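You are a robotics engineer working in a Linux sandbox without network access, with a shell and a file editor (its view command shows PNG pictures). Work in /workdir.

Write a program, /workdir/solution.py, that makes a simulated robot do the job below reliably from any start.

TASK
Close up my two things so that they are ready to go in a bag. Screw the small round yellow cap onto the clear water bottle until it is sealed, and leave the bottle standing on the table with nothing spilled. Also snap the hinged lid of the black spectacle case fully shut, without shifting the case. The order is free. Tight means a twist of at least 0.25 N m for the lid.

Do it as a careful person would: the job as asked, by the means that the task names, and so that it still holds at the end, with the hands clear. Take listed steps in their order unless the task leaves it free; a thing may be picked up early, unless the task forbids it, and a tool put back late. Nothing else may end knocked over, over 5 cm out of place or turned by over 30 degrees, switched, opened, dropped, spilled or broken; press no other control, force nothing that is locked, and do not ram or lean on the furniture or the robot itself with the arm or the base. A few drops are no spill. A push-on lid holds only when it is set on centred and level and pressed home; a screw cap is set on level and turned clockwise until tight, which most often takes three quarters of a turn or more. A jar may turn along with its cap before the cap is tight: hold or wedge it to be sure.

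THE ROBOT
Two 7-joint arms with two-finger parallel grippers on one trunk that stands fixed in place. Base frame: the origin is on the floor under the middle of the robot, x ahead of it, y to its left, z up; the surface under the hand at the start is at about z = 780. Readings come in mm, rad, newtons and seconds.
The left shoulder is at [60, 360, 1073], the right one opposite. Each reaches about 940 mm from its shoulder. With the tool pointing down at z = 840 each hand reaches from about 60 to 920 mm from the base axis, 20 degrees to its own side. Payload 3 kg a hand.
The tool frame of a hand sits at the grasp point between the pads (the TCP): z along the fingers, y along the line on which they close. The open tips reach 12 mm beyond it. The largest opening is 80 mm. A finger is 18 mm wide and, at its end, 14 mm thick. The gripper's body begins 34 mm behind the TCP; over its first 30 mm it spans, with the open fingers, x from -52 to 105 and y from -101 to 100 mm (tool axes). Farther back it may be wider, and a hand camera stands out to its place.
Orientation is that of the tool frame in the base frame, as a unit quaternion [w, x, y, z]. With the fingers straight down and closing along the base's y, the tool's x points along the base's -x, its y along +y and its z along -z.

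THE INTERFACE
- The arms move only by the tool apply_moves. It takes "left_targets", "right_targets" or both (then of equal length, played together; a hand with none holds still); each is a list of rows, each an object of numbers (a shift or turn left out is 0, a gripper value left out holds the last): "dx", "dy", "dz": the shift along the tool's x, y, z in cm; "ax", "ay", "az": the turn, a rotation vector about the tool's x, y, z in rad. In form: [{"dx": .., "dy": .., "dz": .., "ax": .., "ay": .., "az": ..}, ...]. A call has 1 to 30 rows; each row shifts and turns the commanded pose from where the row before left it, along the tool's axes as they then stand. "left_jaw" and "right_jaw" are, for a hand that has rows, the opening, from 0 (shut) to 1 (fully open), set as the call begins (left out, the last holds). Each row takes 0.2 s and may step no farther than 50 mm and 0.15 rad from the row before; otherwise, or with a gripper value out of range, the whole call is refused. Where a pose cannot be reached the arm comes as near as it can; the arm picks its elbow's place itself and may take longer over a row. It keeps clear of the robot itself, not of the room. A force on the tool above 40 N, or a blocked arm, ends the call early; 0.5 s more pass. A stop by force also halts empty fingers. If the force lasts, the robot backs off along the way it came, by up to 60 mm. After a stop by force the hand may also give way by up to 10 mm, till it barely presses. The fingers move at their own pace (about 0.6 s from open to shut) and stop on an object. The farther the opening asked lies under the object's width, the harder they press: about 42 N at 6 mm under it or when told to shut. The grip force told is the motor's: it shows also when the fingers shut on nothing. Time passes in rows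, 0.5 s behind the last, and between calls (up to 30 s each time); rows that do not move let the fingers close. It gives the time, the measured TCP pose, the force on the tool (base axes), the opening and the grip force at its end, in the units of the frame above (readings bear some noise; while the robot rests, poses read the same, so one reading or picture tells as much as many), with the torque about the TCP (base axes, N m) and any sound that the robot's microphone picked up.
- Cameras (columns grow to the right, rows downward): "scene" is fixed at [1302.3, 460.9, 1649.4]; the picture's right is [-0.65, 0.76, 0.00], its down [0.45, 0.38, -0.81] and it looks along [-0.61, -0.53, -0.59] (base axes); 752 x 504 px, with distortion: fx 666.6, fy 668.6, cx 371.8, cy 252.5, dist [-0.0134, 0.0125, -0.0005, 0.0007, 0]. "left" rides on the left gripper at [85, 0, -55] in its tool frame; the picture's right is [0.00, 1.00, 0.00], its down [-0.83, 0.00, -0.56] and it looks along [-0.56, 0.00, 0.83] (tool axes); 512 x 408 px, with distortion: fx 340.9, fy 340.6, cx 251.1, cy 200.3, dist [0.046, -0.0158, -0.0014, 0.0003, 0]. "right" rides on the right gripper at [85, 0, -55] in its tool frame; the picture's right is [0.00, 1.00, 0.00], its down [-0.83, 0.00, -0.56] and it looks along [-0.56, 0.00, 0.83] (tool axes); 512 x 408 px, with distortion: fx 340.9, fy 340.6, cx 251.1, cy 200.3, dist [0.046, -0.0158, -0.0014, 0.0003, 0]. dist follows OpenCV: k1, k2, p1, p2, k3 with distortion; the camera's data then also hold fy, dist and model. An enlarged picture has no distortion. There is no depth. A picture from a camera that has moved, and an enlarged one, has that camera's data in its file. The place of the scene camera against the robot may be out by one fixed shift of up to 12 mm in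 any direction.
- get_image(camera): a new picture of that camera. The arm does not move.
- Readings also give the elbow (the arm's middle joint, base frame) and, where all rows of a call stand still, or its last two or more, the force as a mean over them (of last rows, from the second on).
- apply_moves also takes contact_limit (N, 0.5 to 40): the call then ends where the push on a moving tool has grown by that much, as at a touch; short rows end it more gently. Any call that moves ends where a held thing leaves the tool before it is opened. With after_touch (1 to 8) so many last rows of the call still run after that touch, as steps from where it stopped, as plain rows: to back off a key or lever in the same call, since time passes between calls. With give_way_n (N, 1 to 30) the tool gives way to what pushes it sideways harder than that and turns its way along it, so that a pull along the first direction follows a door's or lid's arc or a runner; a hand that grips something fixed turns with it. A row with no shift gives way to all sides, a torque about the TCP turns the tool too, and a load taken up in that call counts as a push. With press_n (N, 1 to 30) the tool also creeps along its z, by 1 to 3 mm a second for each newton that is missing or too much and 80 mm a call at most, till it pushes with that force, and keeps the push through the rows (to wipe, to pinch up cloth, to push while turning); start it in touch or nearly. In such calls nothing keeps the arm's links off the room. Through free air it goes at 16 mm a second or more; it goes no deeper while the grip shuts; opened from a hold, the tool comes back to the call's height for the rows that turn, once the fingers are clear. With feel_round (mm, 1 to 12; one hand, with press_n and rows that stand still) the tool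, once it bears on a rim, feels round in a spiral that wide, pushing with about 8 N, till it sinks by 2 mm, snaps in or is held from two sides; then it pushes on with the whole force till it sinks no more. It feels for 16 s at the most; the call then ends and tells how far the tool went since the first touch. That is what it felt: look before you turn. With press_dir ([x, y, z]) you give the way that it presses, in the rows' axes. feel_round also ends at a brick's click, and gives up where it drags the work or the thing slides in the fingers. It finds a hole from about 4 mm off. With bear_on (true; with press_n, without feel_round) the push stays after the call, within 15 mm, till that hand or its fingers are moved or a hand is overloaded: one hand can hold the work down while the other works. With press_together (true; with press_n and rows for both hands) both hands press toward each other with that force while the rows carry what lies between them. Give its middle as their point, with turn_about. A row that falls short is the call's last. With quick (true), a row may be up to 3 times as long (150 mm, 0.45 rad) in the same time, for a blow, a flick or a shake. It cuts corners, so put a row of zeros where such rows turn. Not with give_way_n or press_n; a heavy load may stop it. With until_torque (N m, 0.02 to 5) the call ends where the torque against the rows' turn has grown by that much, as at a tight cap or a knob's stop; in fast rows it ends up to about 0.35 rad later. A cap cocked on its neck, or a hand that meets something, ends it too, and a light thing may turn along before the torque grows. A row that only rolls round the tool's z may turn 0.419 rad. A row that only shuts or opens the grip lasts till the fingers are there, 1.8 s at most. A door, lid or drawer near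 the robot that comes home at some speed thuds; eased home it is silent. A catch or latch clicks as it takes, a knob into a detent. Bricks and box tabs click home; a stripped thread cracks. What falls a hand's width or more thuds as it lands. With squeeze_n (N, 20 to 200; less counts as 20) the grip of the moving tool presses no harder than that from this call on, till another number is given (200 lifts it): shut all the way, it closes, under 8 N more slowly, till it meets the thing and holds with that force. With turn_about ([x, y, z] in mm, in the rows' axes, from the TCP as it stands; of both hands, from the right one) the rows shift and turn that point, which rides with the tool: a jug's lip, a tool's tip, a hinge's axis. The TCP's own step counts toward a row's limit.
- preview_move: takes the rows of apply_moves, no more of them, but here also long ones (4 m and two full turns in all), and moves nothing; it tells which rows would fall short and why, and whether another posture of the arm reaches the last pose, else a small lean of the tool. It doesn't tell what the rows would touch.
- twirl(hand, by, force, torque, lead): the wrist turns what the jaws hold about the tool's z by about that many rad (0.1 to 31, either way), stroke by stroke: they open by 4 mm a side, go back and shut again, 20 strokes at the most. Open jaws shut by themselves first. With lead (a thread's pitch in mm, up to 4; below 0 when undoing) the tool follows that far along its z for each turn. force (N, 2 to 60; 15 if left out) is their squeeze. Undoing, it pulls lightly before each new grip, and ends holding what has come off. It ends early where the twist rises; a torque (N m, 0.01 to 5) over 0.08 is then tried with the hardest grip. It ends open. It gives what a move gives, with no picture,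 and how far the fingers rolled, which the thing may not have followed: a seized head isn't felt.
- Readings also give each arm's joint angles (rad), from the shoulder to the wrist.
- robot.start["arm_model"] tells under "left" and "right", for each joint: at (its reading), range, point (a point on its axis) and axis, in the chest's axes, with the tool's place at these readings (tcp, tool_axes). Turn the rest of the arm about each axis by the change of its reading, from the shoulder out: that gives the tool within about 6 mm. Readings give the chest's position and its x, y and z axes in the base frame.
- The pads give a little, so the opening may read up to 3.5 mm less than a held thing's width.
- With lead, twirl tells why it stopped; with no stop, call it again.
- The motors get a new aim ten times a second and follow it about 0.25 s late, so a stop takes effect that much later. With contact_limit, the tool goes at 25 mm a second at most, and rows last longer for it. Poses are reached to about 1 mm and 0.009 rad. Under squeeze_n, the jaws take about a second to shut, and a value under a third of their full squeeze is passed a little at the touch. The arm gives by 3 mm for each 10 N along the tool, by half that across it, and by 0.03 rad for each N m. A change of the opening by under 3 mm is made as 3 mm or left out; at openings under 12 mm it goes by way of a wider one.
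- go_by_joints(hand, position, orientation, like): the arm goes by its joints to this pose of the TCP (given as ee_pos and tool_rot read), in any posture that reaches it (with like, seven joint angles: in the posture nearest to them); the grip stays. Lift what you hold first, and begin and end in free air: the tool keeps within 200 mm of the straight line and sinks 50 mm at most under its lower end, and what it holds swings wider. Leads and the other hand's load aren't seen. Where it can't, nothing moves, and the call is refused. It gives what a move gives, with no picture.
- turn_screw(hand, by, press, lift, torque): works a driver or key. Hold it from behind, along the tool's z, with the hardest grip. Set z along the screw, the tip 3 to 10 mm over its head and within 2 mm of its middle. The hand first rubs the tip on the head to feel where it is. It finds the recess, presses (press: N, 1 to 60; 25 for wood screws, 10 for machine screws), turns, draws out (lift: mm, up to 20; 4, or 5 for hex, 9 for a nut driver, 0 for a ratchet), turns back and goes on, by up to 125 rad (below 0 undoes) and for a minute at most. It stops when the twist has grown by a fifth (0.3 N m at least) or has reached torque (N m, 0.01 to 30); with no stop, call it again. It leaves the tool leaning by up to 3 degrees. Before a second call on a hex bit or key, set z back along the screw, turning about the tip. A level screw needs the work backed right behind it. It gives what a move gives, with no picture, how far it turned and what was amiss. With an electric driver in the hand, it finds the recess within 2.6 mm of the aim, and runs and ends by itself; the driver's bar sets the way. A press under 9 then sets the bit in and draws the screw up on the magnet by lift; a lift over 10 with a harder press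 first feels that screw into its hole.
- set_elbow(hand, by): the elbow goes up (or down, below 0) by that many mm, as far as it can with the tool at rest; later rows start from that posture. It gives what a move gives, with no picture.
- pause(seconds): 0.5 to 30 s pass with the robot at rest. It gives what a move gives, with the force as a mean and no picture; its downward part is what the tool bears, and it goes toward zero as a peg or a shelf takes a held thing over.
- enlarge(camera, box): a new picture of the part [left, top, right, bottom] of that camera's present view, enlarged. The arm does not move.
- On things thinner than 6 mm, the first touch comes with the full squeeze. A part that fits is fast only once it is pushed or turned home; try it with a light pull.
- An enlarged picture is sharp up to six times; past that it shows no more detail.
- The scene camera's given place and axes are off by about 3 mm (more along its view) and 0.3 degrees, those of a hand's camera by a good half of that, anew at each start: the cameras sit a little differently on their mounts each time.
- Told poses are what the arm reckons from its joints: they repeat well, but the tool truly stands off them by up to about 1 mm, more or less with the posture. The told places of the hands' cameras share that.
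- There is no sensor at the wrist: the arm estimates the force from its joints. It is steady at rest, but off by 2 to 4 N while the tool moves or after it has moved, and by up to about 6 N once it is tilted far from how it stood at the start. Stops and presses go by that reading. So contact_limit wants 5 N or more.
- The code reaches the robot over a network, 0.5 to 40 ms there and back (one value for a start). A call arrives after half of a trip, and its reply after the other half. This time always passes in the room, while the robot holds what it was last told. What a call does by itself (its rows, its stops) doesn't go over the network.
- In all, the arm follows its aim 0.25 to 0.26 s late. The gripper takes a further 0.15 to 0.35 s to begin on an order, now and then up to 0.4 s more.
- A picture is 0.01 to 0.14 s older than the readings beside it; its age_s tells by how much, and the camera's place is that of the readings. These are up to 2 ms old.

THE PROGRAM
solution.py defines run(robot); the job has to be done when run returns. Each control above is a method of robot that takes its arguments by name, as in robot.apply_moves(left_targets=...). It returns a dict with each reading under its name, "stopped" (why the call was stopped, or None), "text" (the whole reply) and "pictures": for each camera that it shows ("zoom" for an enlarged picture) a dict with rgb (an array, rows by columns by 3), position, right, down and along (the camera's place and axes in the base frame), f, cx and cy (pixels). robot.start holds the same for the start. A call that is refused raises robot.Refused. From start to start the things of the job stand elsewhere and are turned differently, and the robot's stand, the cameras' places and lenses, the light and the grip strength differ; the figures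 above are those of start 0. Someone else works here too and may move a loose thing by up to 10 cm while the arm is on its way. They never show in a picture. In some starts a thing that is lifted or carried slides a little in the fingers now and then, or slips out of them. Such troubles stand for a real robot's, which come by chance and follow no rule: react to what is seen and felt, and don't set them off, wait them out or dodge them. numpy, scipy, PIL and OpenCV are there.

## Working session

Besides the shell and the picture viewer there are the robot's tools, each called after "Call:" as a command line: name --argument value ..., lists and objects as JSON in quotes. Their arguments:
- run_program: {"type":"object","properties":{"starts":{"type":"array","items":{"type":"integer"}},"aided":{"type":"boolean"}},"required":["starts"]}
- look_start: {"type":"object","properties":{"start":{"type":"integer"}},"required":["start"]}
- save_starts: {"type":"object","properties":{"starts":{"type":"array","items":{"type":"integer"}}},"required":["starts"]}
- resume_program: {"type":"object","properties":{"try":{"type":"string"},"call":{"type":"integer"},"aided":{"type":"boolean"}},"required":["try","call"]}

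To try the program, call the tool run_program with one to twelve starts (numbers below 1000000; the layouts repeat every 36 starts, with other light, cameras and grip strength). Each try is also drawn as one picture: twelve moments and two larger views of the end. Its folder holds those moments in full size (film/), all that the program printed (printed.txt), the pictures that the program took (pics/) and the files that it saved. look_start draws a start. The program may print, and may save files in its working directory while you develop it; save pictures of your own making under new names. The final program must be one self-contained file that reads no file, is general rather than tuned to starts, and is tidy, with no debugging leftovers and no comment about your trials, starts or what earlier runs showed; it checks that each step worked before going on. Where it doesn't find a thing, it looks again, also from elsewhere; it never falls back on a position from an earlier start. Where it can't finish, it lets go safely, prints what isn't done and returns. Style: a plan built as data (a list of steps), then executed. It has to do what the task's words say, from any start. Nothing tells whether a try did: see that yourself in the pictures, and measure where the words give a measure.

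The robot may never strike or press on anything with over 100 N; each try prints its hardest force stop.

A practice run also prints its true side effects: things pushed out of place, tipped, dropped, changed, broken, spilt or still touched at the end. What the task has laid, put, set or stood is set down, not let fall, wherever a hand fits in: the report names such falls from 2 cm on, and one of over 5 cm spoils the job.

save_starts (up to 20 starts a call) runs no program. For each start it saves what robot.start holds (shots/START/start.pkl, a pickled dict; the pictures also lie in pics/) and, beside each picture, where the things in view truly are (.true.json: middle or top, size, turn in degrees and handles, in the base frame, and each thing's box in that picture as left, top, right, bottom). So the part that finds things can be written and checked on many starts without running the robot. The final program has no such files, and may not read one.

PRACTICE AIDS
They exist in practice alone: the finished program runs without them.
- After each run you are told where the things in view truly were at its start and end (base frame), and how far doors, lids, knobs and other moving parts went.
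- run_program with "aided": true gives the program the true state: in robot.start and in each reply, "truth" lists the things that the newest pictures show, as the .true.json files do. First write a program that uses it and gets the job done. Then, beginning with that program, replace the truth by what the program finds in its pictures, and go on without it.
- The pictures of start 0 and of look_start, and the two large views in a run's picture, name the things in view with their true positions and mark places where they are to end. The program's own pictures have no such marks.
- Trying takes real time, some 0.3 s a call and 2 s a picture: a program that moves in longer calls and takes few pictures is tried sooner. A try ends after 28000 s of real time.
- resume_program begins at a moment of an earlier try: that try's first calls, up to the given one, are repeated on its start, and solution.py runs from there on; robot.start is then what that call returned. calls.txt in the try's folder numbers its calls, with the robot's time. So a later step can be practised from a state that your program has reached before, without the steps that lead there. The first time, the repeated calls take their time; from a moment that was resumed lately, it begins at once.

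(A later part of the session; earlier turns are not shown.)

```bash
cd /workdir; cat src/e_motion.py src/f_routes.py
```

```text
# ---------------------------------------------------------------- the hands

class Hand:
    """One arm of the robot: its readings, the pose it was last told, and its moves."""

    def __init__(self, side, robot, readings):
        self.side, self.robot, self.readings = side, robot, readings
        self.arm = Arm(side, robot.start)
        self.aim = self.pose
        self.heard = ""

    def read(self, name):
        return np.array(self.readings[f"{self.side}_{name}"], float)

    @property
    def pose(self):
        return self.read("ee_pos"), Rotation.from_quat(np.roll(self.read("tool_rot"), -1)).as_matrix()

    @property
    def posture(self):
        return self.read("joint angles")

    @property
    def width(self):
        return float(self.read("width"))

    @property
    def downward(self):
        """Straight down, in the tool's axes."""
        return (-UP @ self.aim[1]).tolist()

    def call(self, name, **arguments):
        try:
            reply = getattr(self.robot, name)(**arguments)
        except self.robot.Refused as refusal:
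            raise Setback(f"{name} was refused: {refusal}") from refusal
        self.readings.update(reply)
        self.heard += "".join(line for line in reply["text"].splitlines() if "heard" in line)
        return reply

    def play(self, rows, **options):
        reply = self.call("apply_moves", **{f"{self.side}_targets": rows}, **options)
        if reply["stopped"] or "press_n" in options:
            self.aim = self.pose
        return reply["stopped"]

    def attempt(self, poses, step=35.0, turn=0.12, **options):
        """Goes through the poses in straight lines; returns why it was stopped, if it was."""
        way = [self.aim]
        for pose in poses:
            way += between(way[-1], pose, step, turn)
        for i in range(0, len(way) - 1, 30):
            part = way[i:i + 31]
            rows = [dict(zip(("dx", "dy", "dz", "ax", "ay", "az"),
                             map(float, [*(a[1].T @ (b[0] - a[0]) / 10), *rotvec(a[1].T @ b[1])])))
                    for a, b in zip(part, part[1:])]
            self.aim = part[-1]
            stopped = self.play(rows, **options)
            if stopped:
                return stopped
        return None

    def move(self, poses, **options):
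        stopped = self.attempt(poses, **options)
        if not stopped and np.linalg.norm(self.pose[0] - self.aim[0]) > 7:
            self.aim, stopped = self.pose, "it fell short"
        if stopped:
            raise Setback(f"the {self.side} hand was stopped: {stopped}")

    def open(self, width=FULL_OPENING):
        self.play([{}], **{f"{self.side}_jaw": width / FULL_OPENING})

    def grip(self, force, width=0.0):
        """Closes towards that width with no more than that force; returns the width it comes to."""
        self.play([{}], **{f"{self.side}_jaw": width / FULL_OPENING}, squeeze_n=force)
        return self.width

    def swing(self, pose, posture):
        """Goes by the joints, through free air."""
        quaternion = np.roll(Rotation.from_matrix(pose[1]).as_quat(), 1)
        reply = self.call("go_by_joints", hand=self.side, position=pose[0].tolist(),
                          orientation=quaternion.tolist(), like=posture.tolist())
        self.aim = self.pose
        if reply["stopped"]:
            raise Setback(f"the {self.side} arm was stopped: {reply['stopped']}")

    def twirl(self, by, **options):
        """Screws what lies between the fingers on or off; tells whether the twist rose to the torque asked for."""
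        self.play([{}], squeeze_n=200)
        reply = self.call("twirl", hand=self.side, by=by, force=20, lead=math.copysign(CAP_PITCH, by), **options)
        self.aim = self.pose
        return "torque asked for" in reply["text"]


# ---------------------------------------------------------------- routes: the ways to do each thing

BACK_OFF = 55.0                             # how far a hand comes and goes along its fingers
NECK_GRIP, CAPPED_GRIP = RING_TOP, RING_TOP + 6       # heights at which the bottle is carried
CARRY_LIFT, CARRY_STRETCH, CARRY_REACH = 8.0, 32.0, 912.0
BODY_GRIP = TABLE + 97                      # height of the hold on the bottle
BODY_SHORT = 8.5                            # the TCP stays short of its axis, so that it can't wedge behind the pads
TIP_OVER_TABLE = 2.2
OVER_CAP = 7.1                              # the TCP over the middle of a cap on the bottle
CAP_OPENING = 52.0
# tilts of the tool between which a cap can be turned over on the desk; below zero the camera is the lower side
TUMBLES = [(-25, 55), (50, -30), (0, 45), (10, 55), (-25, 25), (45, 0), (20, -28), (35, 35)]
LID_LOW = 66 * DEG                          # from here on the lid can be pressed down from above


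def way_in(pose):
    return [raised(backed(pose, BACK_OFF)), backed(pose, BACK_OFF), pose]


def way_out(pose):
    return way_in(pose)[1::-1]


def tip_depth(R):
    """How far the fingertips reach below the TCP."""
    return FINGERTIP * -R[2, 2] + FINGER_HALF_WIDTH * abs(R[2, 0])


def leaning_tools(arm, place, tilts, turns):
    """(cost, rotation) of tools that close level: upright all round, or leaning away from the shoulder."""
    out = bearing(arm.shoulder, place)
    tools = [(abs(turn) / 200, tool(out + turn * DEG)) for turn in range(-180, 180, 30)]
    for tilt in tilts:
        tools += [(0.3 + tilt / 15 + abs(turn) / 60 + roll / 4, tool(out + turn * DEG, tilt * DEG, roll))
                  for turn in turns for roll in (0.0, math.pi)]
    return tools


def carry_routes(arm, path, height):
    """Onto the bottle's neck, along the path just off the table without turning it, down, and away."""
    routes = []
    for cost, R in leaning_tools(arm, path[0], (10, 20, 30, 38, 46, 54), (-30, -15, 0, 15, 30)):
        put = (point(path[-1], height), R)
        carry = [(point(xy, height + CARRY_LIFT), R) for xy in path]
        routes.append(Route(cost, [*way_in((point(path[0], height), R)), *carry, put, *way_out(put)]))
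    return routes


def off_table(place, R):
    """The pose, raised if need be until the fingertips are just off the table."""
    return point(place, max(place[2], TABLE + TIP_OVER_TABLE + tip_depth(R))), R


def cap_grip(cap, R):
    return off_table(cap.centre - 0.5 * FINGERTIP * R[:, 2], R)


def fingers_fit(grip, shapes):
    """Whether the open fingers find room there."""
    places = [(0, side * (CAP_OPENING / 2 + y), z) for side in (1, -1) for y, z in ((7, 5), (17, -25))]
    return distance_to(shapes, grip[0] + places @ grip[1].T).min() > 14


def cap_routes(arm, cap, bottle, shapes):
    """Onto the cap, up, and over to above the bottle's mouth with the cap kept level."""
    routes = []
    turn = rot((bearing(arm.shoulder, bottle) - bearing(arm.shoulder, cap)) * UP)
    for cost, R in leaning_tools(arm, cap, (6, 12, 20, 28, 36), (-45, -20, 0, 20, 45)):
        grip = cap_grip(cap, R)
        over = (point(bottle, CAP_ON_RIM + 12) + turn @ (grip[0] - cap.centre), turn @ R)
        if fingers_fit(grip, shapes):
            routes.append(Route(cost, [*way_in(grip), backed(grip, BACK_OFF), raised(backed(grip, BACK_OFF), over[0][2]), over]))
    return routes


def tumble_routes(arm, cap, spots, shapes):
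    """Onto the cap, low over the desk to one of the spots, round the line between the pads, and down.

    That takes it from upside down to its side, and from there to top up. From far out it may only be fetched.
    """
    flat, routes = cap.tilt > 135 * DEG, []
    yaws = np.arange(-180, 180, 30) * DEG if flat else [cap.yaw, cap.yaw + math.pi]
    for yaw, (before, after), (rank, spot) in itertools.product(yaws, TUMBLES, enumerate(spots)):
        grip = cap_grip(cap, tool(yaw, before * DEG, math.pi))
        for put_yaw in (yaw, *(bearing(arm.shoulder, spot) + turn * DEG for turn in (-60, 0, 60))):
            R = tool(put_yaw, after * DEG, math.pi)
            turn = R @ grip[1].T
            axis = turn @ cap.axes[:, 2]
            gain = (cap.tilt - math.atan2(math.hypot(axis[0], axis[1]), axis[2])) / DEG
            fetched = before == after and not flat and apart(spot, cap) > 40
            if (fetched or gain > (79 if flat else 44)) and fingers_fit(grip, shapes):
                put = off_table(point(spot, TABLE + cap_depth(axis) + 1.5) + turn @ (grip[0] - cap.centre), R)
                stages = [grip[1], tool(yaw, 0, math.pi), tool(put_yaw, 0, math.pi), R]
                lifted = [raised(grip, TABLE + 35), *((point(spot, TABLE + 35), stage) for stage in stages)]
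                cost = rank / 4 + abs(math.remainder(put_yaw - yaw, 2 * math.pi)) / 3 - gain / 8
                routes.append(Route(cost, [*way_in(grip), *lifted, put, *way_out(put)]))
    return routes


def lift_off_routes(cap, spots):
    """Upright onto a cap on the bottle, closing across its lean, and down to one of these spots on the desk."""
    routes = []
    for (cost, spot), turn, swivel in itertools.product(enumerate(spots), (0, math.pi), (0, -1, 1)):
        grip = (point(cap, CAP_SEATED + OVER_CAP), tool(cap.yaw + turn))
        put = off_table(point(spot, TABLE), tool(cap.yaw + turn + swivel))
        routes.append(Route(cost / 5 + abs(swivel) / 5, [*way_in(grip), backed(grip, BACK_OFF), *way_in(put)]))
    return routes


def hold_grip(bottle, R):
    return backed((point(bottle, BODY_GRIP), R), BODY_SHORT)


def hold_route(bottle, R):
    """Down beside the bottle and up to it; its last part, where the hand closes in, isn't listed."""
    grip = hold_grip(bottle, R)
    return Route(0.0, [*way_in(grip)[:2], backed(grip, 25)])


def hold_tools(arm):
    """Level, with the camera on top, from the arm's own side or from behind."""
    return [tool(arm.inward * yaw * DEG, math.pi / 2, math.pi) for yaw in range(-30, 121, 15)]


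def screw_route(arm, bottle):
    """Upright onto the seated cap, with room to turn both ways."""
    out = bearing(arm.shoulder, bottle)
    turns = [(point(bottle, CAP_SEATED + OVER_CAP), tool(out + arm.inward * turn * DEG)) for turn in (45, -45, 45, 135)]
    return Route(0.0, way_in(turns[0]) + turns[1:])


def swing_route(case, goal, roll, along, lead):
    """Astride the lid's wall, round its hinge to the goal, and off it. Far out, the hand leads the lid a little."""
    side = np.array([[0, 0, 1], [roll, 0, 0], [0, roll, 0]], float)
    stages = [Case(*values) for values in np.linspace(case._replace(angle=case.angle - lead), goal, 10)]
    arc = [(stage.on_lid(*LID_PINCH, along), stage.lid_axes(stage.angle - LID_PINCH_SLOPE) @ side) for stage in stages]
    wall = case.on_lid(*LID_PINCH, along)
    grip = (point((wall + arc[0][0]) / 2, wall[2]), arc[0][1])
    cost = lead / (3 * DEG) + abs(along) / 40 + max(0.0, goal.angle - 54 * DEG) / (6 * DEG)
    return Route(cost, [*way_in(grip), *arc, *way_out(arc[-1])])


def swing_routes(case, place):
    """Ways to bring the lid low and leave the case at this place."""
    goals = [Case(place.x, place.y, case.yaw, min(case.angle, end * DEG)) for end in (54, 60)]
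    return [swing_route(case, goal, roll, along, lead * DEG) for goal in goals for roll in (1, -1)
            for along in (0, 25, -25) for lead in (0, 3, 6, 9, 12, 16, 22, 30) if case.angle - lead * DEG >= goal.angle]


def press_routes(arm, case):
    """Shut fingertips on the lid's crest, round the hinge with it all the way down."""
    tools = [(0.0, tool(case.yaw + turn * DEG)) for turn in (90, -90)]
    tools += [(1 + cost, R) for cost, R in leaning_tools(arm, case, (8, 16, 24, 32), (0,))]
    tips = [case.on_lid(*LID_CREST, angle=angle) + (2 + 4.5 * angle) * case.axes[:, 0]
            for angle in np.linspace(case.angle + 6 * DEG, 0, 14)]
    routes = []
    for cost, R in tools:
        arc = [(point(tip - FINGERTIP * R[:, 2], tip[2] + tip_depth(R)), R) for tip in tips]
        routes.append(Route(cost, [*way_in(arc[0]), *arc[1:]]))
    return routes


# ---------------------------------------------------------------- the desk top

class DeskTop:
    """A map of the bare wood, on which the bottle may stand or be carried."""

    CELL = 4.0

    def __init__(self):
        self.grid = desk_grid(self.CELL, TABLE)
        self.places = self.grid.reshape(-1, 3)[:, :2]
        self.bare, self.covered = np.zeros((2, *self.grid.shape[:2]), bool)

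    def update(self, views, solids):
        """Takes over what the views show beside these solids."""
        shown, covered = np.zeros_like(self.bare), np.zeros_like(self.bare)
        for view in views:
            pixels = view.project(self.grid)
            clear = view.sample(cv2.erode(view.without(solids).clear, np.ones((7, 7))), pixels) > 0.9
            shown |= clear
            covered |= clear & (view.sample(view.maps["wood"], pixels) < 0.5)
        _, patches, stats, _ = cv2.connectedComponentsWithStats(covered.astype(np.uint8))
        covered &= stats[patches, cv2.CC_STAT_AREA] > 5
        self.bare, self.covered = np.where(shown, [~covered, covered], [self.bare, self.covered])

    def distance(self, xy):
        return np.hypot(self.grid[..., 0] - xy[0], self.grid[..., 1] - xy[1])

    def free(self, xy, radius):
        """Takes the desk under a thing of this radius as bare, and what the thing hides close by."""
        distance = self.distance(xy)
        self.bare |= (distance < radius + 12) | ((distance < 2.6 * radius) & ~self.covered)

    def clutter(self, xy):
        """Low shapes on what lies on the desk near this place."""
        covered = np.maximum.accumulate(self.bare, axis=0) & self.covered & (self.distance(xy) < 240)
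        return [ball(place, 26) for place in self.grid[::7, ::7][covered[::7, ::7]]]

    def room(self, shapes):
        """For each cell, how far it is from the desk's edge, from other things and from the shapes."""
        room = cv2.distanceTransform(np.pad(self.bare, 1).astype(np.uint8), cv2.DIST_L2, 5)[1:-1, 1:-1] * self.CELL
        return np.minimum.reduce([room] + [distance_to(shapes, self.grid + z * UP) for z in range(10, 130, 20)])

    def best(self, scores, count):
        """The cells of the lowest finite scores, well apart."""
        scores, cells = scores.copy(), []
        while len(cells) < count and np.isfinite(scores.min()):
            cells.append(int(np.argmin(scores)))
            scores[self.distance(self.places[cells[-1]]) < 35] = np.inf
        return cells

    def spots(self, arm, near, shapes):
        """Bare places near that one, within the arm's easy reach, that a straight way over the desk leads to."""
        room = self.room(shapes)
        scores = 3 * np.maximum(0, self.distance(arm.shoulder) - 700) + self.distance(near) / 2 - 2 * np.minimum(room, 90)
        spots = self.places[self.best(np.where(room > 50, scores, np.inf), 30)]
        ways = [room.flat[[np.argmin(self.distance(xy)) for xy in np.linspace(near[:2], spot, 12)]] for spot in spots]
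        return [spot for spot, way in zip(spots, ways) if way.min() >= min(35, way[0] - 2)][:5]

    def paths(self, start, room, allowed):
        """The cost of carrying the bottle to each cell, and a function that gives the path there."""
        cells = np.arange(room.size).reshape(room.shape)
        first = int(np.argmin(self.distance(start)))
        allowed = allowed & (room >= min(BOTTLE_RADIUS + 5, room.flat[first] - 1))
        toll = (1 + (np.maximum(0, BOTTLE_RADIUS + 35 - room) / 8) ** 2).ravel()
        edges = []
        for step in ((0, 1), (1, 0), (1, 1), (1, -1), (1, 2), (2, 1), (1, -2), (2, -1)):
            both = allowed & np.roll(allowed, step, (0, 1))
            a, b = cells[both], np.roll(cells, step, (0, 1))[both]
            edges.append((self.CELL * math.hypot(*step) * (toll[a] + toll[b]) / 2, a, b))
        weight, a, b = map(np.concatenate, zip(*edges))
        cost, before = dijkstra(csr_matrix((weight, (a, b)), (room.size, room.size)), False, first, True)

        def path_to(cell):
            chain = [cell]
            while chain[-1] != first:
                chain.append(before[chain[-1]])
            places = np.vstack([start, self.places[chain[::-1]]])
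            run = np.append(0, np.cumsum(np.linalg.norm(np.diff(places, axis=0), axis=1)))
            stops = np.linspace(0, run[-1], 1 + max(1, math.ceil(run[-1] / CARRY_STRETCH)))
            return list(np.column_stack([np.interp(stops, run, places[:, i]) for i in (0, 1)]))
        return cost.reshape(room.shape), path_to
```

```bash
cd /workdir; cat src/g_job.py
```

```text
# ---------------------------------------------------------------- the job

# where the hands wait and look from, as (position, yaw, tilt) of the left one; the right one mirrors it
LOOKOUTS = [((450, 275, 1300), -0.5, 0.18), ((640, 380, 1300), -1.3, 0.0), ((430, 210, 1330), 0.15, 0.0)]
SHUT_LID = 10 * DEG                         # a lid that was pressed home looks no wider open than this
SOFT_HOLD = (57.0, 55.0, 53.0), 9.0         # openings tried on the thin bottle, until it is held with so many N
TWISTS = (0.44, 0.34)                       # N m: asked of the cap, and the least that will do
TRIES = {"looking": 3, "room": 8, "case": 4, "cap": 12, "bottle": 10, "return": 8, "checking": 2}

Hold = namedtuple("Hold", "cost hand R posture")


class Job:
    """What is known of the things, and the steps that close them up."""

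    def __init__(self, robot):
        readings = dict(robot.start)
        self.hands = self.left, self.right = [Hand(side, robot, readings) for side in ("left", "right")]
        self.eyes, self.desk = Eyes(robot, self.hands), DeskTop()
        self.tries = dict(TRIES)
        self.case = self.bottle = self.cap = None       # as last seen
        self.home = None                                # where the bottle stood, while it stands elsewhere
        self.case_home = None                           # where the case lay before it was touched
        self.holder = None                              # the hand that holds the bottle
        self.cap_in_hand = self.way_down = None         # where a held cap sits in the tool frame; its way to the desk
        self.surveyed = self.snapped = self.seated = self.tightened = False
        self.vain_turns = 0                             # how often the cap was turned without coming tight

    # ------------------------------------------------------------ how things stand

    @property
    def case_shut(self):
        return self.snapped and self.case is not None and self.case.angle < SHUT_LID

    @property
    def case_to_do(self):
        return self.case is not None and not self.case_shut and self.tries["case"] > 0

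    @property
    def case_place(self):
        """Where the case is to stay: where it first lay, unless someone has moved it."""
        return self.case_home if self.case_home and apart(self.case, self.case_home) < 25 else self.case

    @property
    def capped(self):
        return self.cap is not None and self.cap.on_bottle

    @property
    def cap_overturned(self):
        return self.cap is not None and not self.capped and self.cap.tilt > 0

    @property
    def sealed(self):
        return self.tightened and self.capped

    @property
    def bottle_to_do(self):
        found = self.bottle is not None and self.cap is not None
        return found and not self.sealed and self.tries["bottle"] > 0 and (self.tries["cap"] > 0 or not self.cap_overturned)

    def undone(self):
        checks = [(self.case_shut, "the spectacle case is not snapped shut"),
                  (self.sealed, "the bottle is not sealed"),
                  (self.home is None, "the bottle is not back where it stood"),
                  (self.holder is None, "a hand is still at the bottle")]
        return [words for done, words in checks if not done]

    def other(self, hand):
        return self.right if hand is self.left else self.left

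    def nearest_first(self, place):
        return sorted(self.hands, key=lambda hand: apart(hand.arm.shoulder, place))

    def things(self, bottle):
        """The shapes of the case, and of the bottle if it stood there."""
        return (self.case.shapes() if self.case else []) + ([] if bottle is None else bottle_shapes(bottle))

    def obstacles(self, hand, case=True, bottle=True):
        other = self.other(hand)
        shapes = other.arm.shapes(other.posture) + (self.things(None) if case else [])
        return shapes + (bottle_shapes(self.bottle) if bottle and self.bottle is not None else [])

    # ------------------------------------------------------------ looking

    def look(self, *things):
        """Looks with both cameras and notes where the things are; returns the views and what wasn't found."""
        views, found = [self.eyes.look(hand) for hand in self.hands], {}
        if "bottle" in things:
            found["bottle"], cap = self.eyes.find_bottle(views, self.bottle)
            if found["bottle"] is not None:
                self.bottle = found["bottle"]
                self.cap = cap if cap or self.capped else self.cap
        screens = [] if self.bottle is None else bottle_solids(self.bottle)
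        if "case" in things:
            found["case"] = find_case([view.without(screens) for view in views], self.case)
            self.case = found["case"] or self.case
        if "cap" in things and not self.capped:
            found["cap"] = self.eyes.find_cap(views, screens, self.cap)
            self.cap = found["cap"] or self.cap
        return views, [thing for thing, sighting in found.items() if sighting is None]

    def require(self, thing, *others):
        if thing in self.look(thing, *others)[1]:
            raise Setback(f"the {thing} is not to be seen")

    def survey(self):
        """Finds the things afresh, from further lookouts if need be, and maps the bare desk."""
        missing, views = ["bottle", "case", "cap"], []
        for lookout in LOOKOUTS:
            self.park(*self.hands, lookout=lookout)
            more, missing = self.look(*missing, *(["bottle"] if missing == ["cap"] else []))
            views += more
            if not missing:
                break
        for thing in missing:
            setattr(self, thing, None)
        solids = (case_solids(self.case) if self.case else []) + (cap_solids(self.cap) if self.cap else [])
        self.desk.update(views, solids + ([] if self.bottle is None else bottle_solids(self.bottle)))
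        for place, radius in ((self.bottle, BOTTLE_RADIUS), (self.cap, CAP_RADIUS)):
            if place is not None:
                self.desk.free(place, radius)
        self.park(*self.hands)
        self.surveyed = True

    # ------------------------------------------------------------ coming and going

    def park(self, *hands, lookout=LOOKOUTS[0]):
        """Takes the hands to their lookouts; one that finds the other in its way goes second."""
        (place, yaw, tilt), waiting = lookout, list(hands)
        for hand in 2 * hands:
            side = 1 if hand is self.left else -1
            pose = (np.array(place, float) * [1, side, 1], tool(side * yaw, tilt))
            if hand in waiting and not alike(pose, hand.pose):
                planned = plan(hand.arm, [Route(0.0, [pose])], self.obstacles(hand), SLIGHT, now=hand.posture)
                if planned is None:
                    continue
                hand.swing(pose, planned.posture)
            waiting = [other for other in waiting if other is not hand]
        if waiting:
            raise Setback(f"the {waiting[0].side} hand has no way to its lookout")

    def leave(self, hand):
        """Draws the hand back along its fingers and up into free air."""
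        if hand.pose[0][2] < TRAVEL_HEIGHT - 10:
            hand.move(way_out(hand.pose))

    def come_over(self, hand, thing, routes, watch, seeds=UPRIGHT_SEEDS, in_sight=True, **ignored):
        """Goes to the start of the best route, looks again, and returns that route's poses as they now lie."""
        for _ in range(3):
            planned = plan(hand.arm, routes(), self.obstacles(hand, **ignored), SLIGHT, seeds, hand.posture)
            if planned is None:
                break
            hand.swing(planned.route.poses[0], planned.posture)
            (self.require if in_sight else self.look)(thing, *watch)
            near = [route for route in routes() if alike(route.poses[0], hand.pose)]
            planned = plan(hand.arm, near, self.obstacles(hand, **ignored), BARE, [hand.posture])
            if planned is not None:
                return planned.route.poses
        raise Setback(f"the {hand.side} hand has no way to the {thing}")

    def come_near(self, hand, thing, *arguments, **options):
        """As come_over; then goes down to just short of the thing and sees that it is still there."""
        poses = self.come_over(hand, thing, *arguments, **options)
        hand.move(poses[:2])
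        before = getattr(self, thing)
        self.look(thing)
        if apart(getattr(self, thing), before) > 12:
            raise Setback(f"the {thing} has been moved")
        setattr(self, thing, before)
        return poses

    def lay_cap_down(self):
        """Takes a cap that is still in the hand down to the desk, until it touches."""
        hand, self.cap_in_hand = self.other(self.holder), None
        if hand.grip(25) > CAP_RADIUS:
            hand.move([raised(hand.pose), *self.way_down[:2], backed(self.way_down[2], 20)])
            hand.attempt(self.way_down[2:3], step=5, contact_limit=7)
        hand.open(CAP_OPENING)
        self.leave(hand)

    def release(self, hand):
        """Opens the hand and takes it away. One that the bottle clings to must stay, or it would drag that along."""
        hand.open(min(FULL_OPENING, hand.width + 30))
        if hand is self.holder:
            if hand.width < FULL_OPENING - 1.7:
                self.tries = dict.fromkeys(TRIES, 0)
                raise Setback("the bottle clings to the fingers")
            self.holder = None
        self.leave(hand)

    def withdraw(self):
        """Puts down what the hands hold and takes them into free air, as far as they will go."""
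        if self.cap_in_hand is not None:
            with contextlib.suppress(Setback):
                self.lay_cap_down()
        for hand in sorted(self.hands, key=lambda hand: hand is self.holder):
            with contextlib.suppress(Setback):
                self.release(hand)
        self.surveyed = False

    # ------------------------------------------------------------ which hand does what

    def case_hand(self, bottle, least):
        """A hand that can close the case while the bottle stands there."""
        shapes = [] if bottle is None else bottle_shapes(bottle)
        low = self.case._replace(angle=min(self.case.angle, LID_LOW))
        for hand in self.nearest_first(self.case):
            work = [press_routes(hand.arm, low)] + ([swing_routes(self.case, self.case)] if self.case.angle > LID_LOW else [])
            if all(plan(hand.arm, routes, shapes, least) for routes in work):
                return hand
        return None

    def best_tumble(self, bottle, least):
        """A hand that can turn the cap over while the bottle stands there, and the spots to do it at."""
        shapes = self.things(bottle) + self.desk.clutter(self.cap)
        for hand in self.nearest_first(self.cap):
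            spots = self.desk.spots(hand.arm, self.cap, self.things(bottle))
            if plan(hand.arm, tumble_routes(hand.arm, self.cap, spots, shapes), shapes, least):
                return hand, spots
        return None

    def best_hold(self, bottle, least):
        """A hold on the bottle for one hand that leaves the other room to fetch the cap and screw it on."""
        shapes = bottle_shapes(bottle) + (self.case._replace(angle=0.0).shapes() if self.case else [])
        around, choices = shapes + self.desk.clutter(bottle), []
        for hand in self.hands:
            arm, other = hand.arm, self.other(hand).arm
            work = [[screw_route(other, bottle)]]
            work += [] if self.capped else [cap_routes(other, Cap.lying(*self.cap[:2]), bottle, shapes)]
            if not all(plan(other, routes, shapes, least) for routes in work):
                continue
            holds = [plan(arm, [hold_route(bottle, R)], around, least, OVERTURNED_SEEDS) for R in hold_tools(arm)]
            for hold in sorted(filter(None, holds), key=lambda hold: hold.cost):
                R = hold.route.poses[0][1]
                held, _ = arm.solve([hold.final_posture], *hold_grip(bottle, R), 12)
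                plans = [plan(other, routes, shapes + arm.shapes(held[0]), least) for routes in work]
                if all(plans) and arm.spare(held, [])[0] > least - BARE:
                    choices.append(Hold(hold.cost + sum(each.cost for each in plans), hand, R, hold.posture))
                    break
        return min(choices, key=lambda hold: hold.cost, default=None)

    def workable(self, bottle, least):
        """Whether the hands can do all that is due while the bottle stands there."""
        if self.case_to_do and not self.case_hand(bottle, least) and self.case_hand(None, least):
            return False
        best = self.best_tumble if self.cap_overturned else self.best_hold
        return not self.bottle_to_do or best(bottle, least) is not None

    # ------------------------------------------------------------ moving the bottle

    def carries(self, score):
        """Yields the hand and the path for each way to carry the bottle, to the places of the lowest score first."""
        cap = [] if self.cap is None or self.capped else [ball(self.cap.centre, CAP_RADIUS)]
        room, options = self.desk.room(self.things(None) + cap), []
        for hand in self.hands:
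            far = apart(self.bottle, hand.arm.shoulder)
            cost, path_to = self.desk.paths(self.bottle, room, self.desk.distance(hand.arm.shoulder) < max(CARRY_REACH, far + 4))
            scores = score(cost, room) + 0.3 * max(0.0, far - 750)
            options += [(scores.flat[cell], hand, path_to(cell)) for cell in self.desk.best(scores, 16)]
        for _, hand, path in sorted(options, key=lambda option: option[0]):
            if plan(hand.arm, carry_routes(hand.arm, path, NECK_GRIP), self.things(None), ENOUGH):
                yield hand, path

    def carry(self, hand, path):
        """Takes the bottle by its neck along the path, just off the table, and stands it down."""
        def routes():
            if apart(self.bottle, path[0]) > 15:
                raise Setback("the bottle has been moved")
            return carry_routes(hand.arm, [self.bottle, *path[1:]], CAPPED_GRIP if self.capped else NECK_GRIP)
        hand.open(60)
        poses = self.come_near(hand, "bottle", routes, ("case", "cap"), bottle=False)
        hand.move(poses[2:3], step=15)
        if not 20 < hand.grip(60) < 37:
            raise Setback("the fingers missed the bottle's neck")
        self.home = self.bottle if self.home is None else self.home

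        def neck_sag():
            drop = sag(self.eyes.look(hand), hand.pose[0] - (poses[2][0][2] - RING_FOOT) * UP)
            if drop is None:
                raise Setback("the bottle's neck is not to be seen between the fingers")
            return drop
        at_rest = neck_sag()
        try:
            hand.move(poses[3:4], step=4)
            for pose in poses[4:-3]:
                hand.move([pose], step=11)
                self.bottle = hand.pose[0][:2]
                if abs(neck_sag() - at_rest) > 3:
                    raise Setback("the bottle slid in the fingers")
        finally:
            hand.attempt([(point(hand.aim[0], poses[2][0][2] - 2), hand.aim[1])], step=2, contact_limit=6)
        hand.open(60)
        self.leave(hand)
        self.require("bottle")
        if apart(self.bottle, path[-1]) > 12:
            raise Setback("the bottle didn't come to stand where it should")
        hand.open()
        self.park(hand)

    def make_room(self):
        """Brings the bottle to where the hands can work, unless it stands there already."""
        def score(cost, room):
            scores = []
            for hand in self.hands:
                holding, capping = (self.desk.distance(each.arm.shoulder) for each in (hand, self.other(hand)))
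                wants = [holding - 850, capping - 740, 85 - room]
                if self.cap is not None and not self.capped:
                    beyond = (self.desk.grid[..., 1] - self.cap.y) * hand.arm.inward
                    wants += [130 - self.desk.distance(self.cap), 0.4 * (beyond + 30)]
                allowed = (room > BOTTLE_RADIUS + 28) & (holding < 905) & (capping < 780)
                scores.append(np.where(allowed, 0.7 * cost + 2 * np.maximum(0, wants).sum(axis=0), np.inf))
            return np.minimum(*scores)
        if self.workable(self.bottle, ENOUGH):
            return
        ways = list(self.carries(score))
        for least, (hand, path) in itertools.product((AMPLE, ENOUGH + 2), ways):
            if self.workable(path[-1], least):
                return self.carry(hand, path)
        if ways and apart(self.bottle, ways[0][1][-1]) > 60:
            self.carry(*ways[0])
        raise Setback("the bottle doesn't stand at a fitting place")

    def put_back(self):
        def score(cost, room):
            away = self.desk.distance(self.home)
            return np.where(np.isfinite(cost) & (away < 45), 10 * away + 8 * np.maximum(0, BOTTLE_RADIUS + 14 - room), np.inf)
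        if apart(self.bottle, self.home) > 20:
            self.survey()
            way = None if self.bottle is None else next(self.carries(score), None)
            if way is None:
                raise Setback("there is no way to carry the bottle back")
            self.carry(*way)
        self.home = None

    # ------------------------------------------------------------ the case

    def hand_for_case(self):
        hand = self.case_hand(self.bottle, SLIGHT + 2)
        if hand is None:
            raise Setback("neither hand has a way to the case")
        self.park(self.other(hand))
        return hand

    def swing_lid(self):
        """Pinches the upright lid and brings it forward; pushing it there would slide the case."""
        hand = self.hand_for_case()
        for _ in range(2):
            hand.open(64)
            poses = self.come_near(hand, "case", lambda: swing_routes(self.case, self.case_place), ("bottle",), case=False)
            self.case_home = self.case_place
            hand.move(poses[2:3], step=15)
            if not 1.5 < hand.grip(30) < 16:
                raise Setback("the fingers missed the lid's wall")
            hand.move(poses[3:-2], step=6, turn=0.06)
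            hand.open(52)
            hand.move(poses[-2:], step=25)
            self.park(hand)
            self.case = self.case_home._replace(angle=55 * DEG)
            self.require("case")
            if self.case.angle > LID_LOW:
                raise Setback("the lid didn't come along")
            if apart(self.case, self.case_place) < 6:
                break

    def case_drift(self, hand, angle):
        """How far the case under this hand has strayed from its place, if that is worth minding."""
        seen = find_case([self.eyes.look(hand)], self.case._replace(angle=angle)) or self.case_home
        return (point(seen, 0) - point(self.case_home, 0)) * (2.5 < apart(seen, self.case_home) < 25)

    def press_lid(self):
        """Presses the lid down with the fingertips, steering the case by eye, and ever harder until its catch clicks."""
        hand = self.hand_for_case()
        hand.open(0)
        poses = self.come_near(hand, "case", lambda: press_routes(hand.arm, self.case), ("bottle",), case=False)
        hand.heard, self.case_home = "", self.case_place
        hand.move(poses[2:3], step=15)
        steer = np.zeros(3)
        for first, last, still_open in ((3, 7, 0.77), (7, 10, 0.51), (10, 13, 0.26)):
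            hand.attempt([(p + steer, R) for p, R in poses[first:last]], step=5)
            steer = np.clip(steer - self.case_drift(hand, still_open * self.case.angle), -8, 8)
        hand.attempt([(p + steer, R) for p, R in poses[13:]], step=5)
        for force in (8, 18, 30):
            hand.play([{}] * 6, press_n=force, press_dir=hand.downward)
            if "click" in hand.heard:
                break
        self.snapped = hand.pose[0][2] < poses[-1][0][2] + 3
        drift = self.case_drift(hand, 0.0)
        if drift.any():
            hand.attempt([(hand.aim[0] - drift, hand.aim[1])], step=1.5, press_n=8, press_dir=hand.downward)
        self.leave(hand)
        hand.open()
        self.park(hand)
        self.case = self.case._replace(angle=0.0)
        self.require("case")
        if not self.case_shut:
            raise Setback("the lid didn't stay down")

    # ------------------------------------------------------------ the cap and the bottle

    def grip_cap(self, hand, routes):
        """Closes the fingers on the cap where it lies; returns the poses of the route taken."""
        hand.open(CAP_OPENING)
        poses = self.come_over(hand, "cap", routes, ("case",), in_sight=False)
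        hand.move(poses[:2])
        before = self.cap
        self.require("cap")
        if apart(self.cap, before) > 10 or self.cap.axes[:, 2] @ before.axes[:, 2] < math.cos(15 * DEG):
            raise Setback("the cap doesn't lie as it did")
        poses[2] = cap_grip(self.cap, poses[2][1])
        hand.move([backed(poses[2], 25), poses[2]], step=15)
        if abs(hand.grip(25) - 2 * CAP_RADIUS) > 4.5:
            raise Setback("the fingers missed the cap")
        return poses

    def right_cap(self):
        """Turns the cap on the desk, a quarter turn at a time, until its top is up."""
        for _ in range(4):
            hand, spots = self.best_tumble(self.bottle, SLIGHT + 2) or (None, None)
            if hand is None:
                raise Setback("neither hand has room to turn the cap over")
            self.park(self.other(hand))
            poses = self.grip_cap(hand, lambda: tumble_routes(hand.arm, self.cap, spots, self.things(self.bottle)))
            hand.move(poses[3:-3], step=20, turn=0.15)
            hand.attempt(poses[-3:-2], step=4, contact_limit=7)
            hand.open(CAP_OPENING)
            hand.move(poses[-2:], step=25)
            self.cap = None
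            self.park(hand)
            self.require("cap")
            if not self.cap_overturned:
                return
        raise Setback("the cap still doesn't lie top up")

    def hold_bottle(self):
        hold, planned_for = self.best_hold(self.bottle, SLIGHT + 2), self.bottle
        if hold is None:
            raise Setback("the hands have no room at the bottle")
        hand = hold.hand

        def routes():
            if apart(self.bottle, planned_for) > 15:
                raise Setback("the bottle has been moved")
            return [hold_route(self.bottle, hold.R)]
        self.park(self.other(hand))
        hand.open()
        self.come_near(hand, "bottle", routes, ("case", "cap"), [hold.posture])
        hand.move([hold_grip(self.bottle, hold.R)], step=15)
        widths, force = SOFT_HOLD
        for width in widths:
            hand.grip(20, width)
            if hand.read("grip_force") > force:
                self.holder = hand
                return
            hand.open(74)
        raise Setback("the fingers missed the bottle")

    def lift_cap_off(self):
        """Takes a cap that sits badly off the bottle and lays it on the desk."""
        hand = self.other(self.holder)
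        spots = self.desk.spots(hand.arm, self.bottle, self.things(self.bottle))

        def routes():
            if not self.capped:
                raise Setback("the cap is no longer on the bottle")
            return lift_off_routes(self.cap, spots)
        hand.open(CAP_OPENING)
        poses = self.come_over(hand, "bottle", routes, ())
        hand.move(poses[:3], step=15)
        if self.vain_turns:
            hand.twirl(-10.0)
        self.cap, self.cap_in_hand, self.way_down, self.vain_turns = None, np.zeros(3), poses[-3:], 0
        self.lay_cap_down()
        self.require("cap", "bottle")
        if self.capped or self.cap_overturned:
            raise Setback("the cap didn't come to lie top up on the desk")

    def take_cap(self):
        hand = self.other(self.holder)

        def routes():
            if self.cap_overturned:
                raise Setback("the cap doesn't lie top up")
            return cap_routes(hand.arm, self.cap, self.bottle, self.things(self.bottle))
        poses = self.grip_cap(hand, routes)
        held = fit([self.eyes.look(hand)], STILL_CAP._replace(side=1), [*self.cap[:2], 0, 0], (5, 2, 1.5))
        if held.quality < 0.6:
            raise Setback("the cap is not to be seen between the fingers")
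        self.cap_in_hand = (Cap.lying(*held.values).centre - hand.pose[0]) @ hand.pose[1]
        self.cap, self.way_down = None, poses[:3]
        R = poses[-1][1]
        hand.move([*poses[3:-1], self.cap_pose(self.bottle, 12, R), self.cap_pose(self.bottle, 3, R)], step=45, turn=0.15)

    def cap_pose(self, place, gap, R):
        """The pose that brings the held cap to this place, with that gap over the bottle's rim."""
        return point(place, CAP_ON_RIM + gap) - R @ self.cap_in_hand, R

    def seat_cap(self):
        """Centres the cap over the mouth by eye, and presses it onto the neck."""
        hand = self.other(self.holder)
        view, R = self.eyes.look(hand), hand.aim[1]
        middle = hand.pose[0] + R @ self.cap_in_hand
        drop = sag(view, middle - CAP_HEIGHT / 2 * UP)
        if drop is None or drop > 10:
            raise Setback("the cap no longer sits in the fingers")
        if drop > 1.5:
            self.cap_in_hand = self.cap_in_hand - drop * UP @ R
        ring = fit([self.eyes.closer(view, point(self.bottle, MOUTH))], RING, self.bottle, (5, 2, 1.5))
        if ring.quality < 0.6 or ring.seen < 0.25:
            raise Setback("the bottle's neck is not to be seen under the cap")
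        self.bottle = ring.values
        hand.move([self.cap_pose(middle, 3, R), self.cap_pose(self.bottle, 2.5, R), self.cap_pose(self.bottle, 1, R)], step=6)
        low_enough = self.cap_pose(self.bottle, CAP_SEATED + 2 - CAP_ON_RIM, R)[0][2]
        hand.play([{}] * 8, press_n=8, press_dir=hand.downward)
        if hand.pose[0][2] > low_enough:
            hand.play([{}] * 3, press_n=10, press_dir=hand.downward, feel_round=5)
        if hand.pose[0][2] > low_enough:
            raise Setback("the cap didn't go down over the neck")
        hand.open(CAP_OPENING)
        self.cap_in_hand = None
        self.leave(hand)
        self.require("bottle")
        self.seated = self.capped and self.cap.tilt == 0 and self.cap.z < CAP_SEATED + 3
        if not self.seated:
            raise Setback("the cap didn't stay level on the neck")

    def screw_cap(self):
        """Turns the cap until the twist rises, and sees that it has come all the way down."""
        hand = self.other(self.holder)
        hand.open(CAP_OPENING)
        poses = self.come_over(hand, "bottle", lambda: [screw_route(hand.arm, self.bottle)], ())
        self.seated = self.capped and self.cap.tilt == 0
        if not self.seated:
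            raise Setback("the cap no longer sits level on the neck")
        hand.move([poses[0], (self.cap.centre + OVER_CAP * UP, poses[0][1])], step=20)
        firm = any(hand.twirl(8.0, torque=twist) for twist in TWISTS)
        self.leave(hand)
        self.require("bottle")
        self.tightened = firm and self.capped and self.cap.tilt == 0 and self.cap.z < CAP_TIGHT + 1.5
        if not self.tightened:
            self.vain_turns += 1
            self.seated = self.vain_turns < 2
            raise Setback("the cap didn't come down tight")

    def let_go(self):
        for hand in (self.other(self.holder), self.holder):
            self.release(hand)
            self.park(hand)

    def check(self):
        self.survey()
        if self.undone():
            raise Setback("; ".join(self.undone()))


# A step: what it does, the part of the job that it serves, when it is due, and the method that does it.
Step = namedtuple("Step", "words part due act")

PLAN = [
    Step("find the things", "looking", lambda job: not job.surveyed, Job.survey),
    Step("make room to work", "room", lambda job: job.bottle is not None, Job.make_room),
    Step("bring the lid forward", "case", lambda job: job.case_to_do and job.case.angle > LID_LOW, Job.swing_lid),
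    Step("snap the lid shut", "case", lambda job: job.case_to_do, Job.press_lid),
    Step("turn the cap top up", "cap", lambda job: job.bottle_to_do and job.cap_overturned, Job.right_cap),
    Step("make room for the bottle", "room", lambda job: job.bottle_to_do, Job.make_room),
    Step("hold the bottle", "bottle", lambda job: job.bottle_to_do, Job.hold_bottle),
    Step("lift the cap off", "bottle", lambda job: job.holder and job.capped and not job.seated, Job.lift_cap_off),
    Step("bring the cap", "bottle", lambda job: job.holder and not job.capped, Job.take_cap),
    Step("set the cap on the neck", "bottle", lambda job: job.cap_in_hand is not None, Job.seat_cap),
    Step("screw the cap tight", "bottle", lambda job: job.holder and not job.sealed, Job.screw_cap),
    Step("let go of the bottle", "bottle", lambda job: job.holder, Job.let_go),
    Step("put the bottle back", "return", lambda job: job.home is not None and job.bottle is not None, Job.put_back),
    Step("check the result", "checking", lambda job: True, Job.check),
]


def run(robot):
    """Works through the plan; after a setback, lets go, looks afresh and takes up what is still due."""
    job = Job(robot)
    while job.tries["looking"] > 0:
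        try:
            for step in PLAN:
                if job.tries[step.part] > 0 and step.due(job):
                    step.act(job)
            break
        except Setback as setback:
            print(f"Could not {step.words}: {setback}.")
            job.tries[step.part] -= 1
            job.withdraw()
    print("Not done: " + "; ".join(job.undone()) + "." if job.undone() else "The bottle is sealed and the case is shut.")
```

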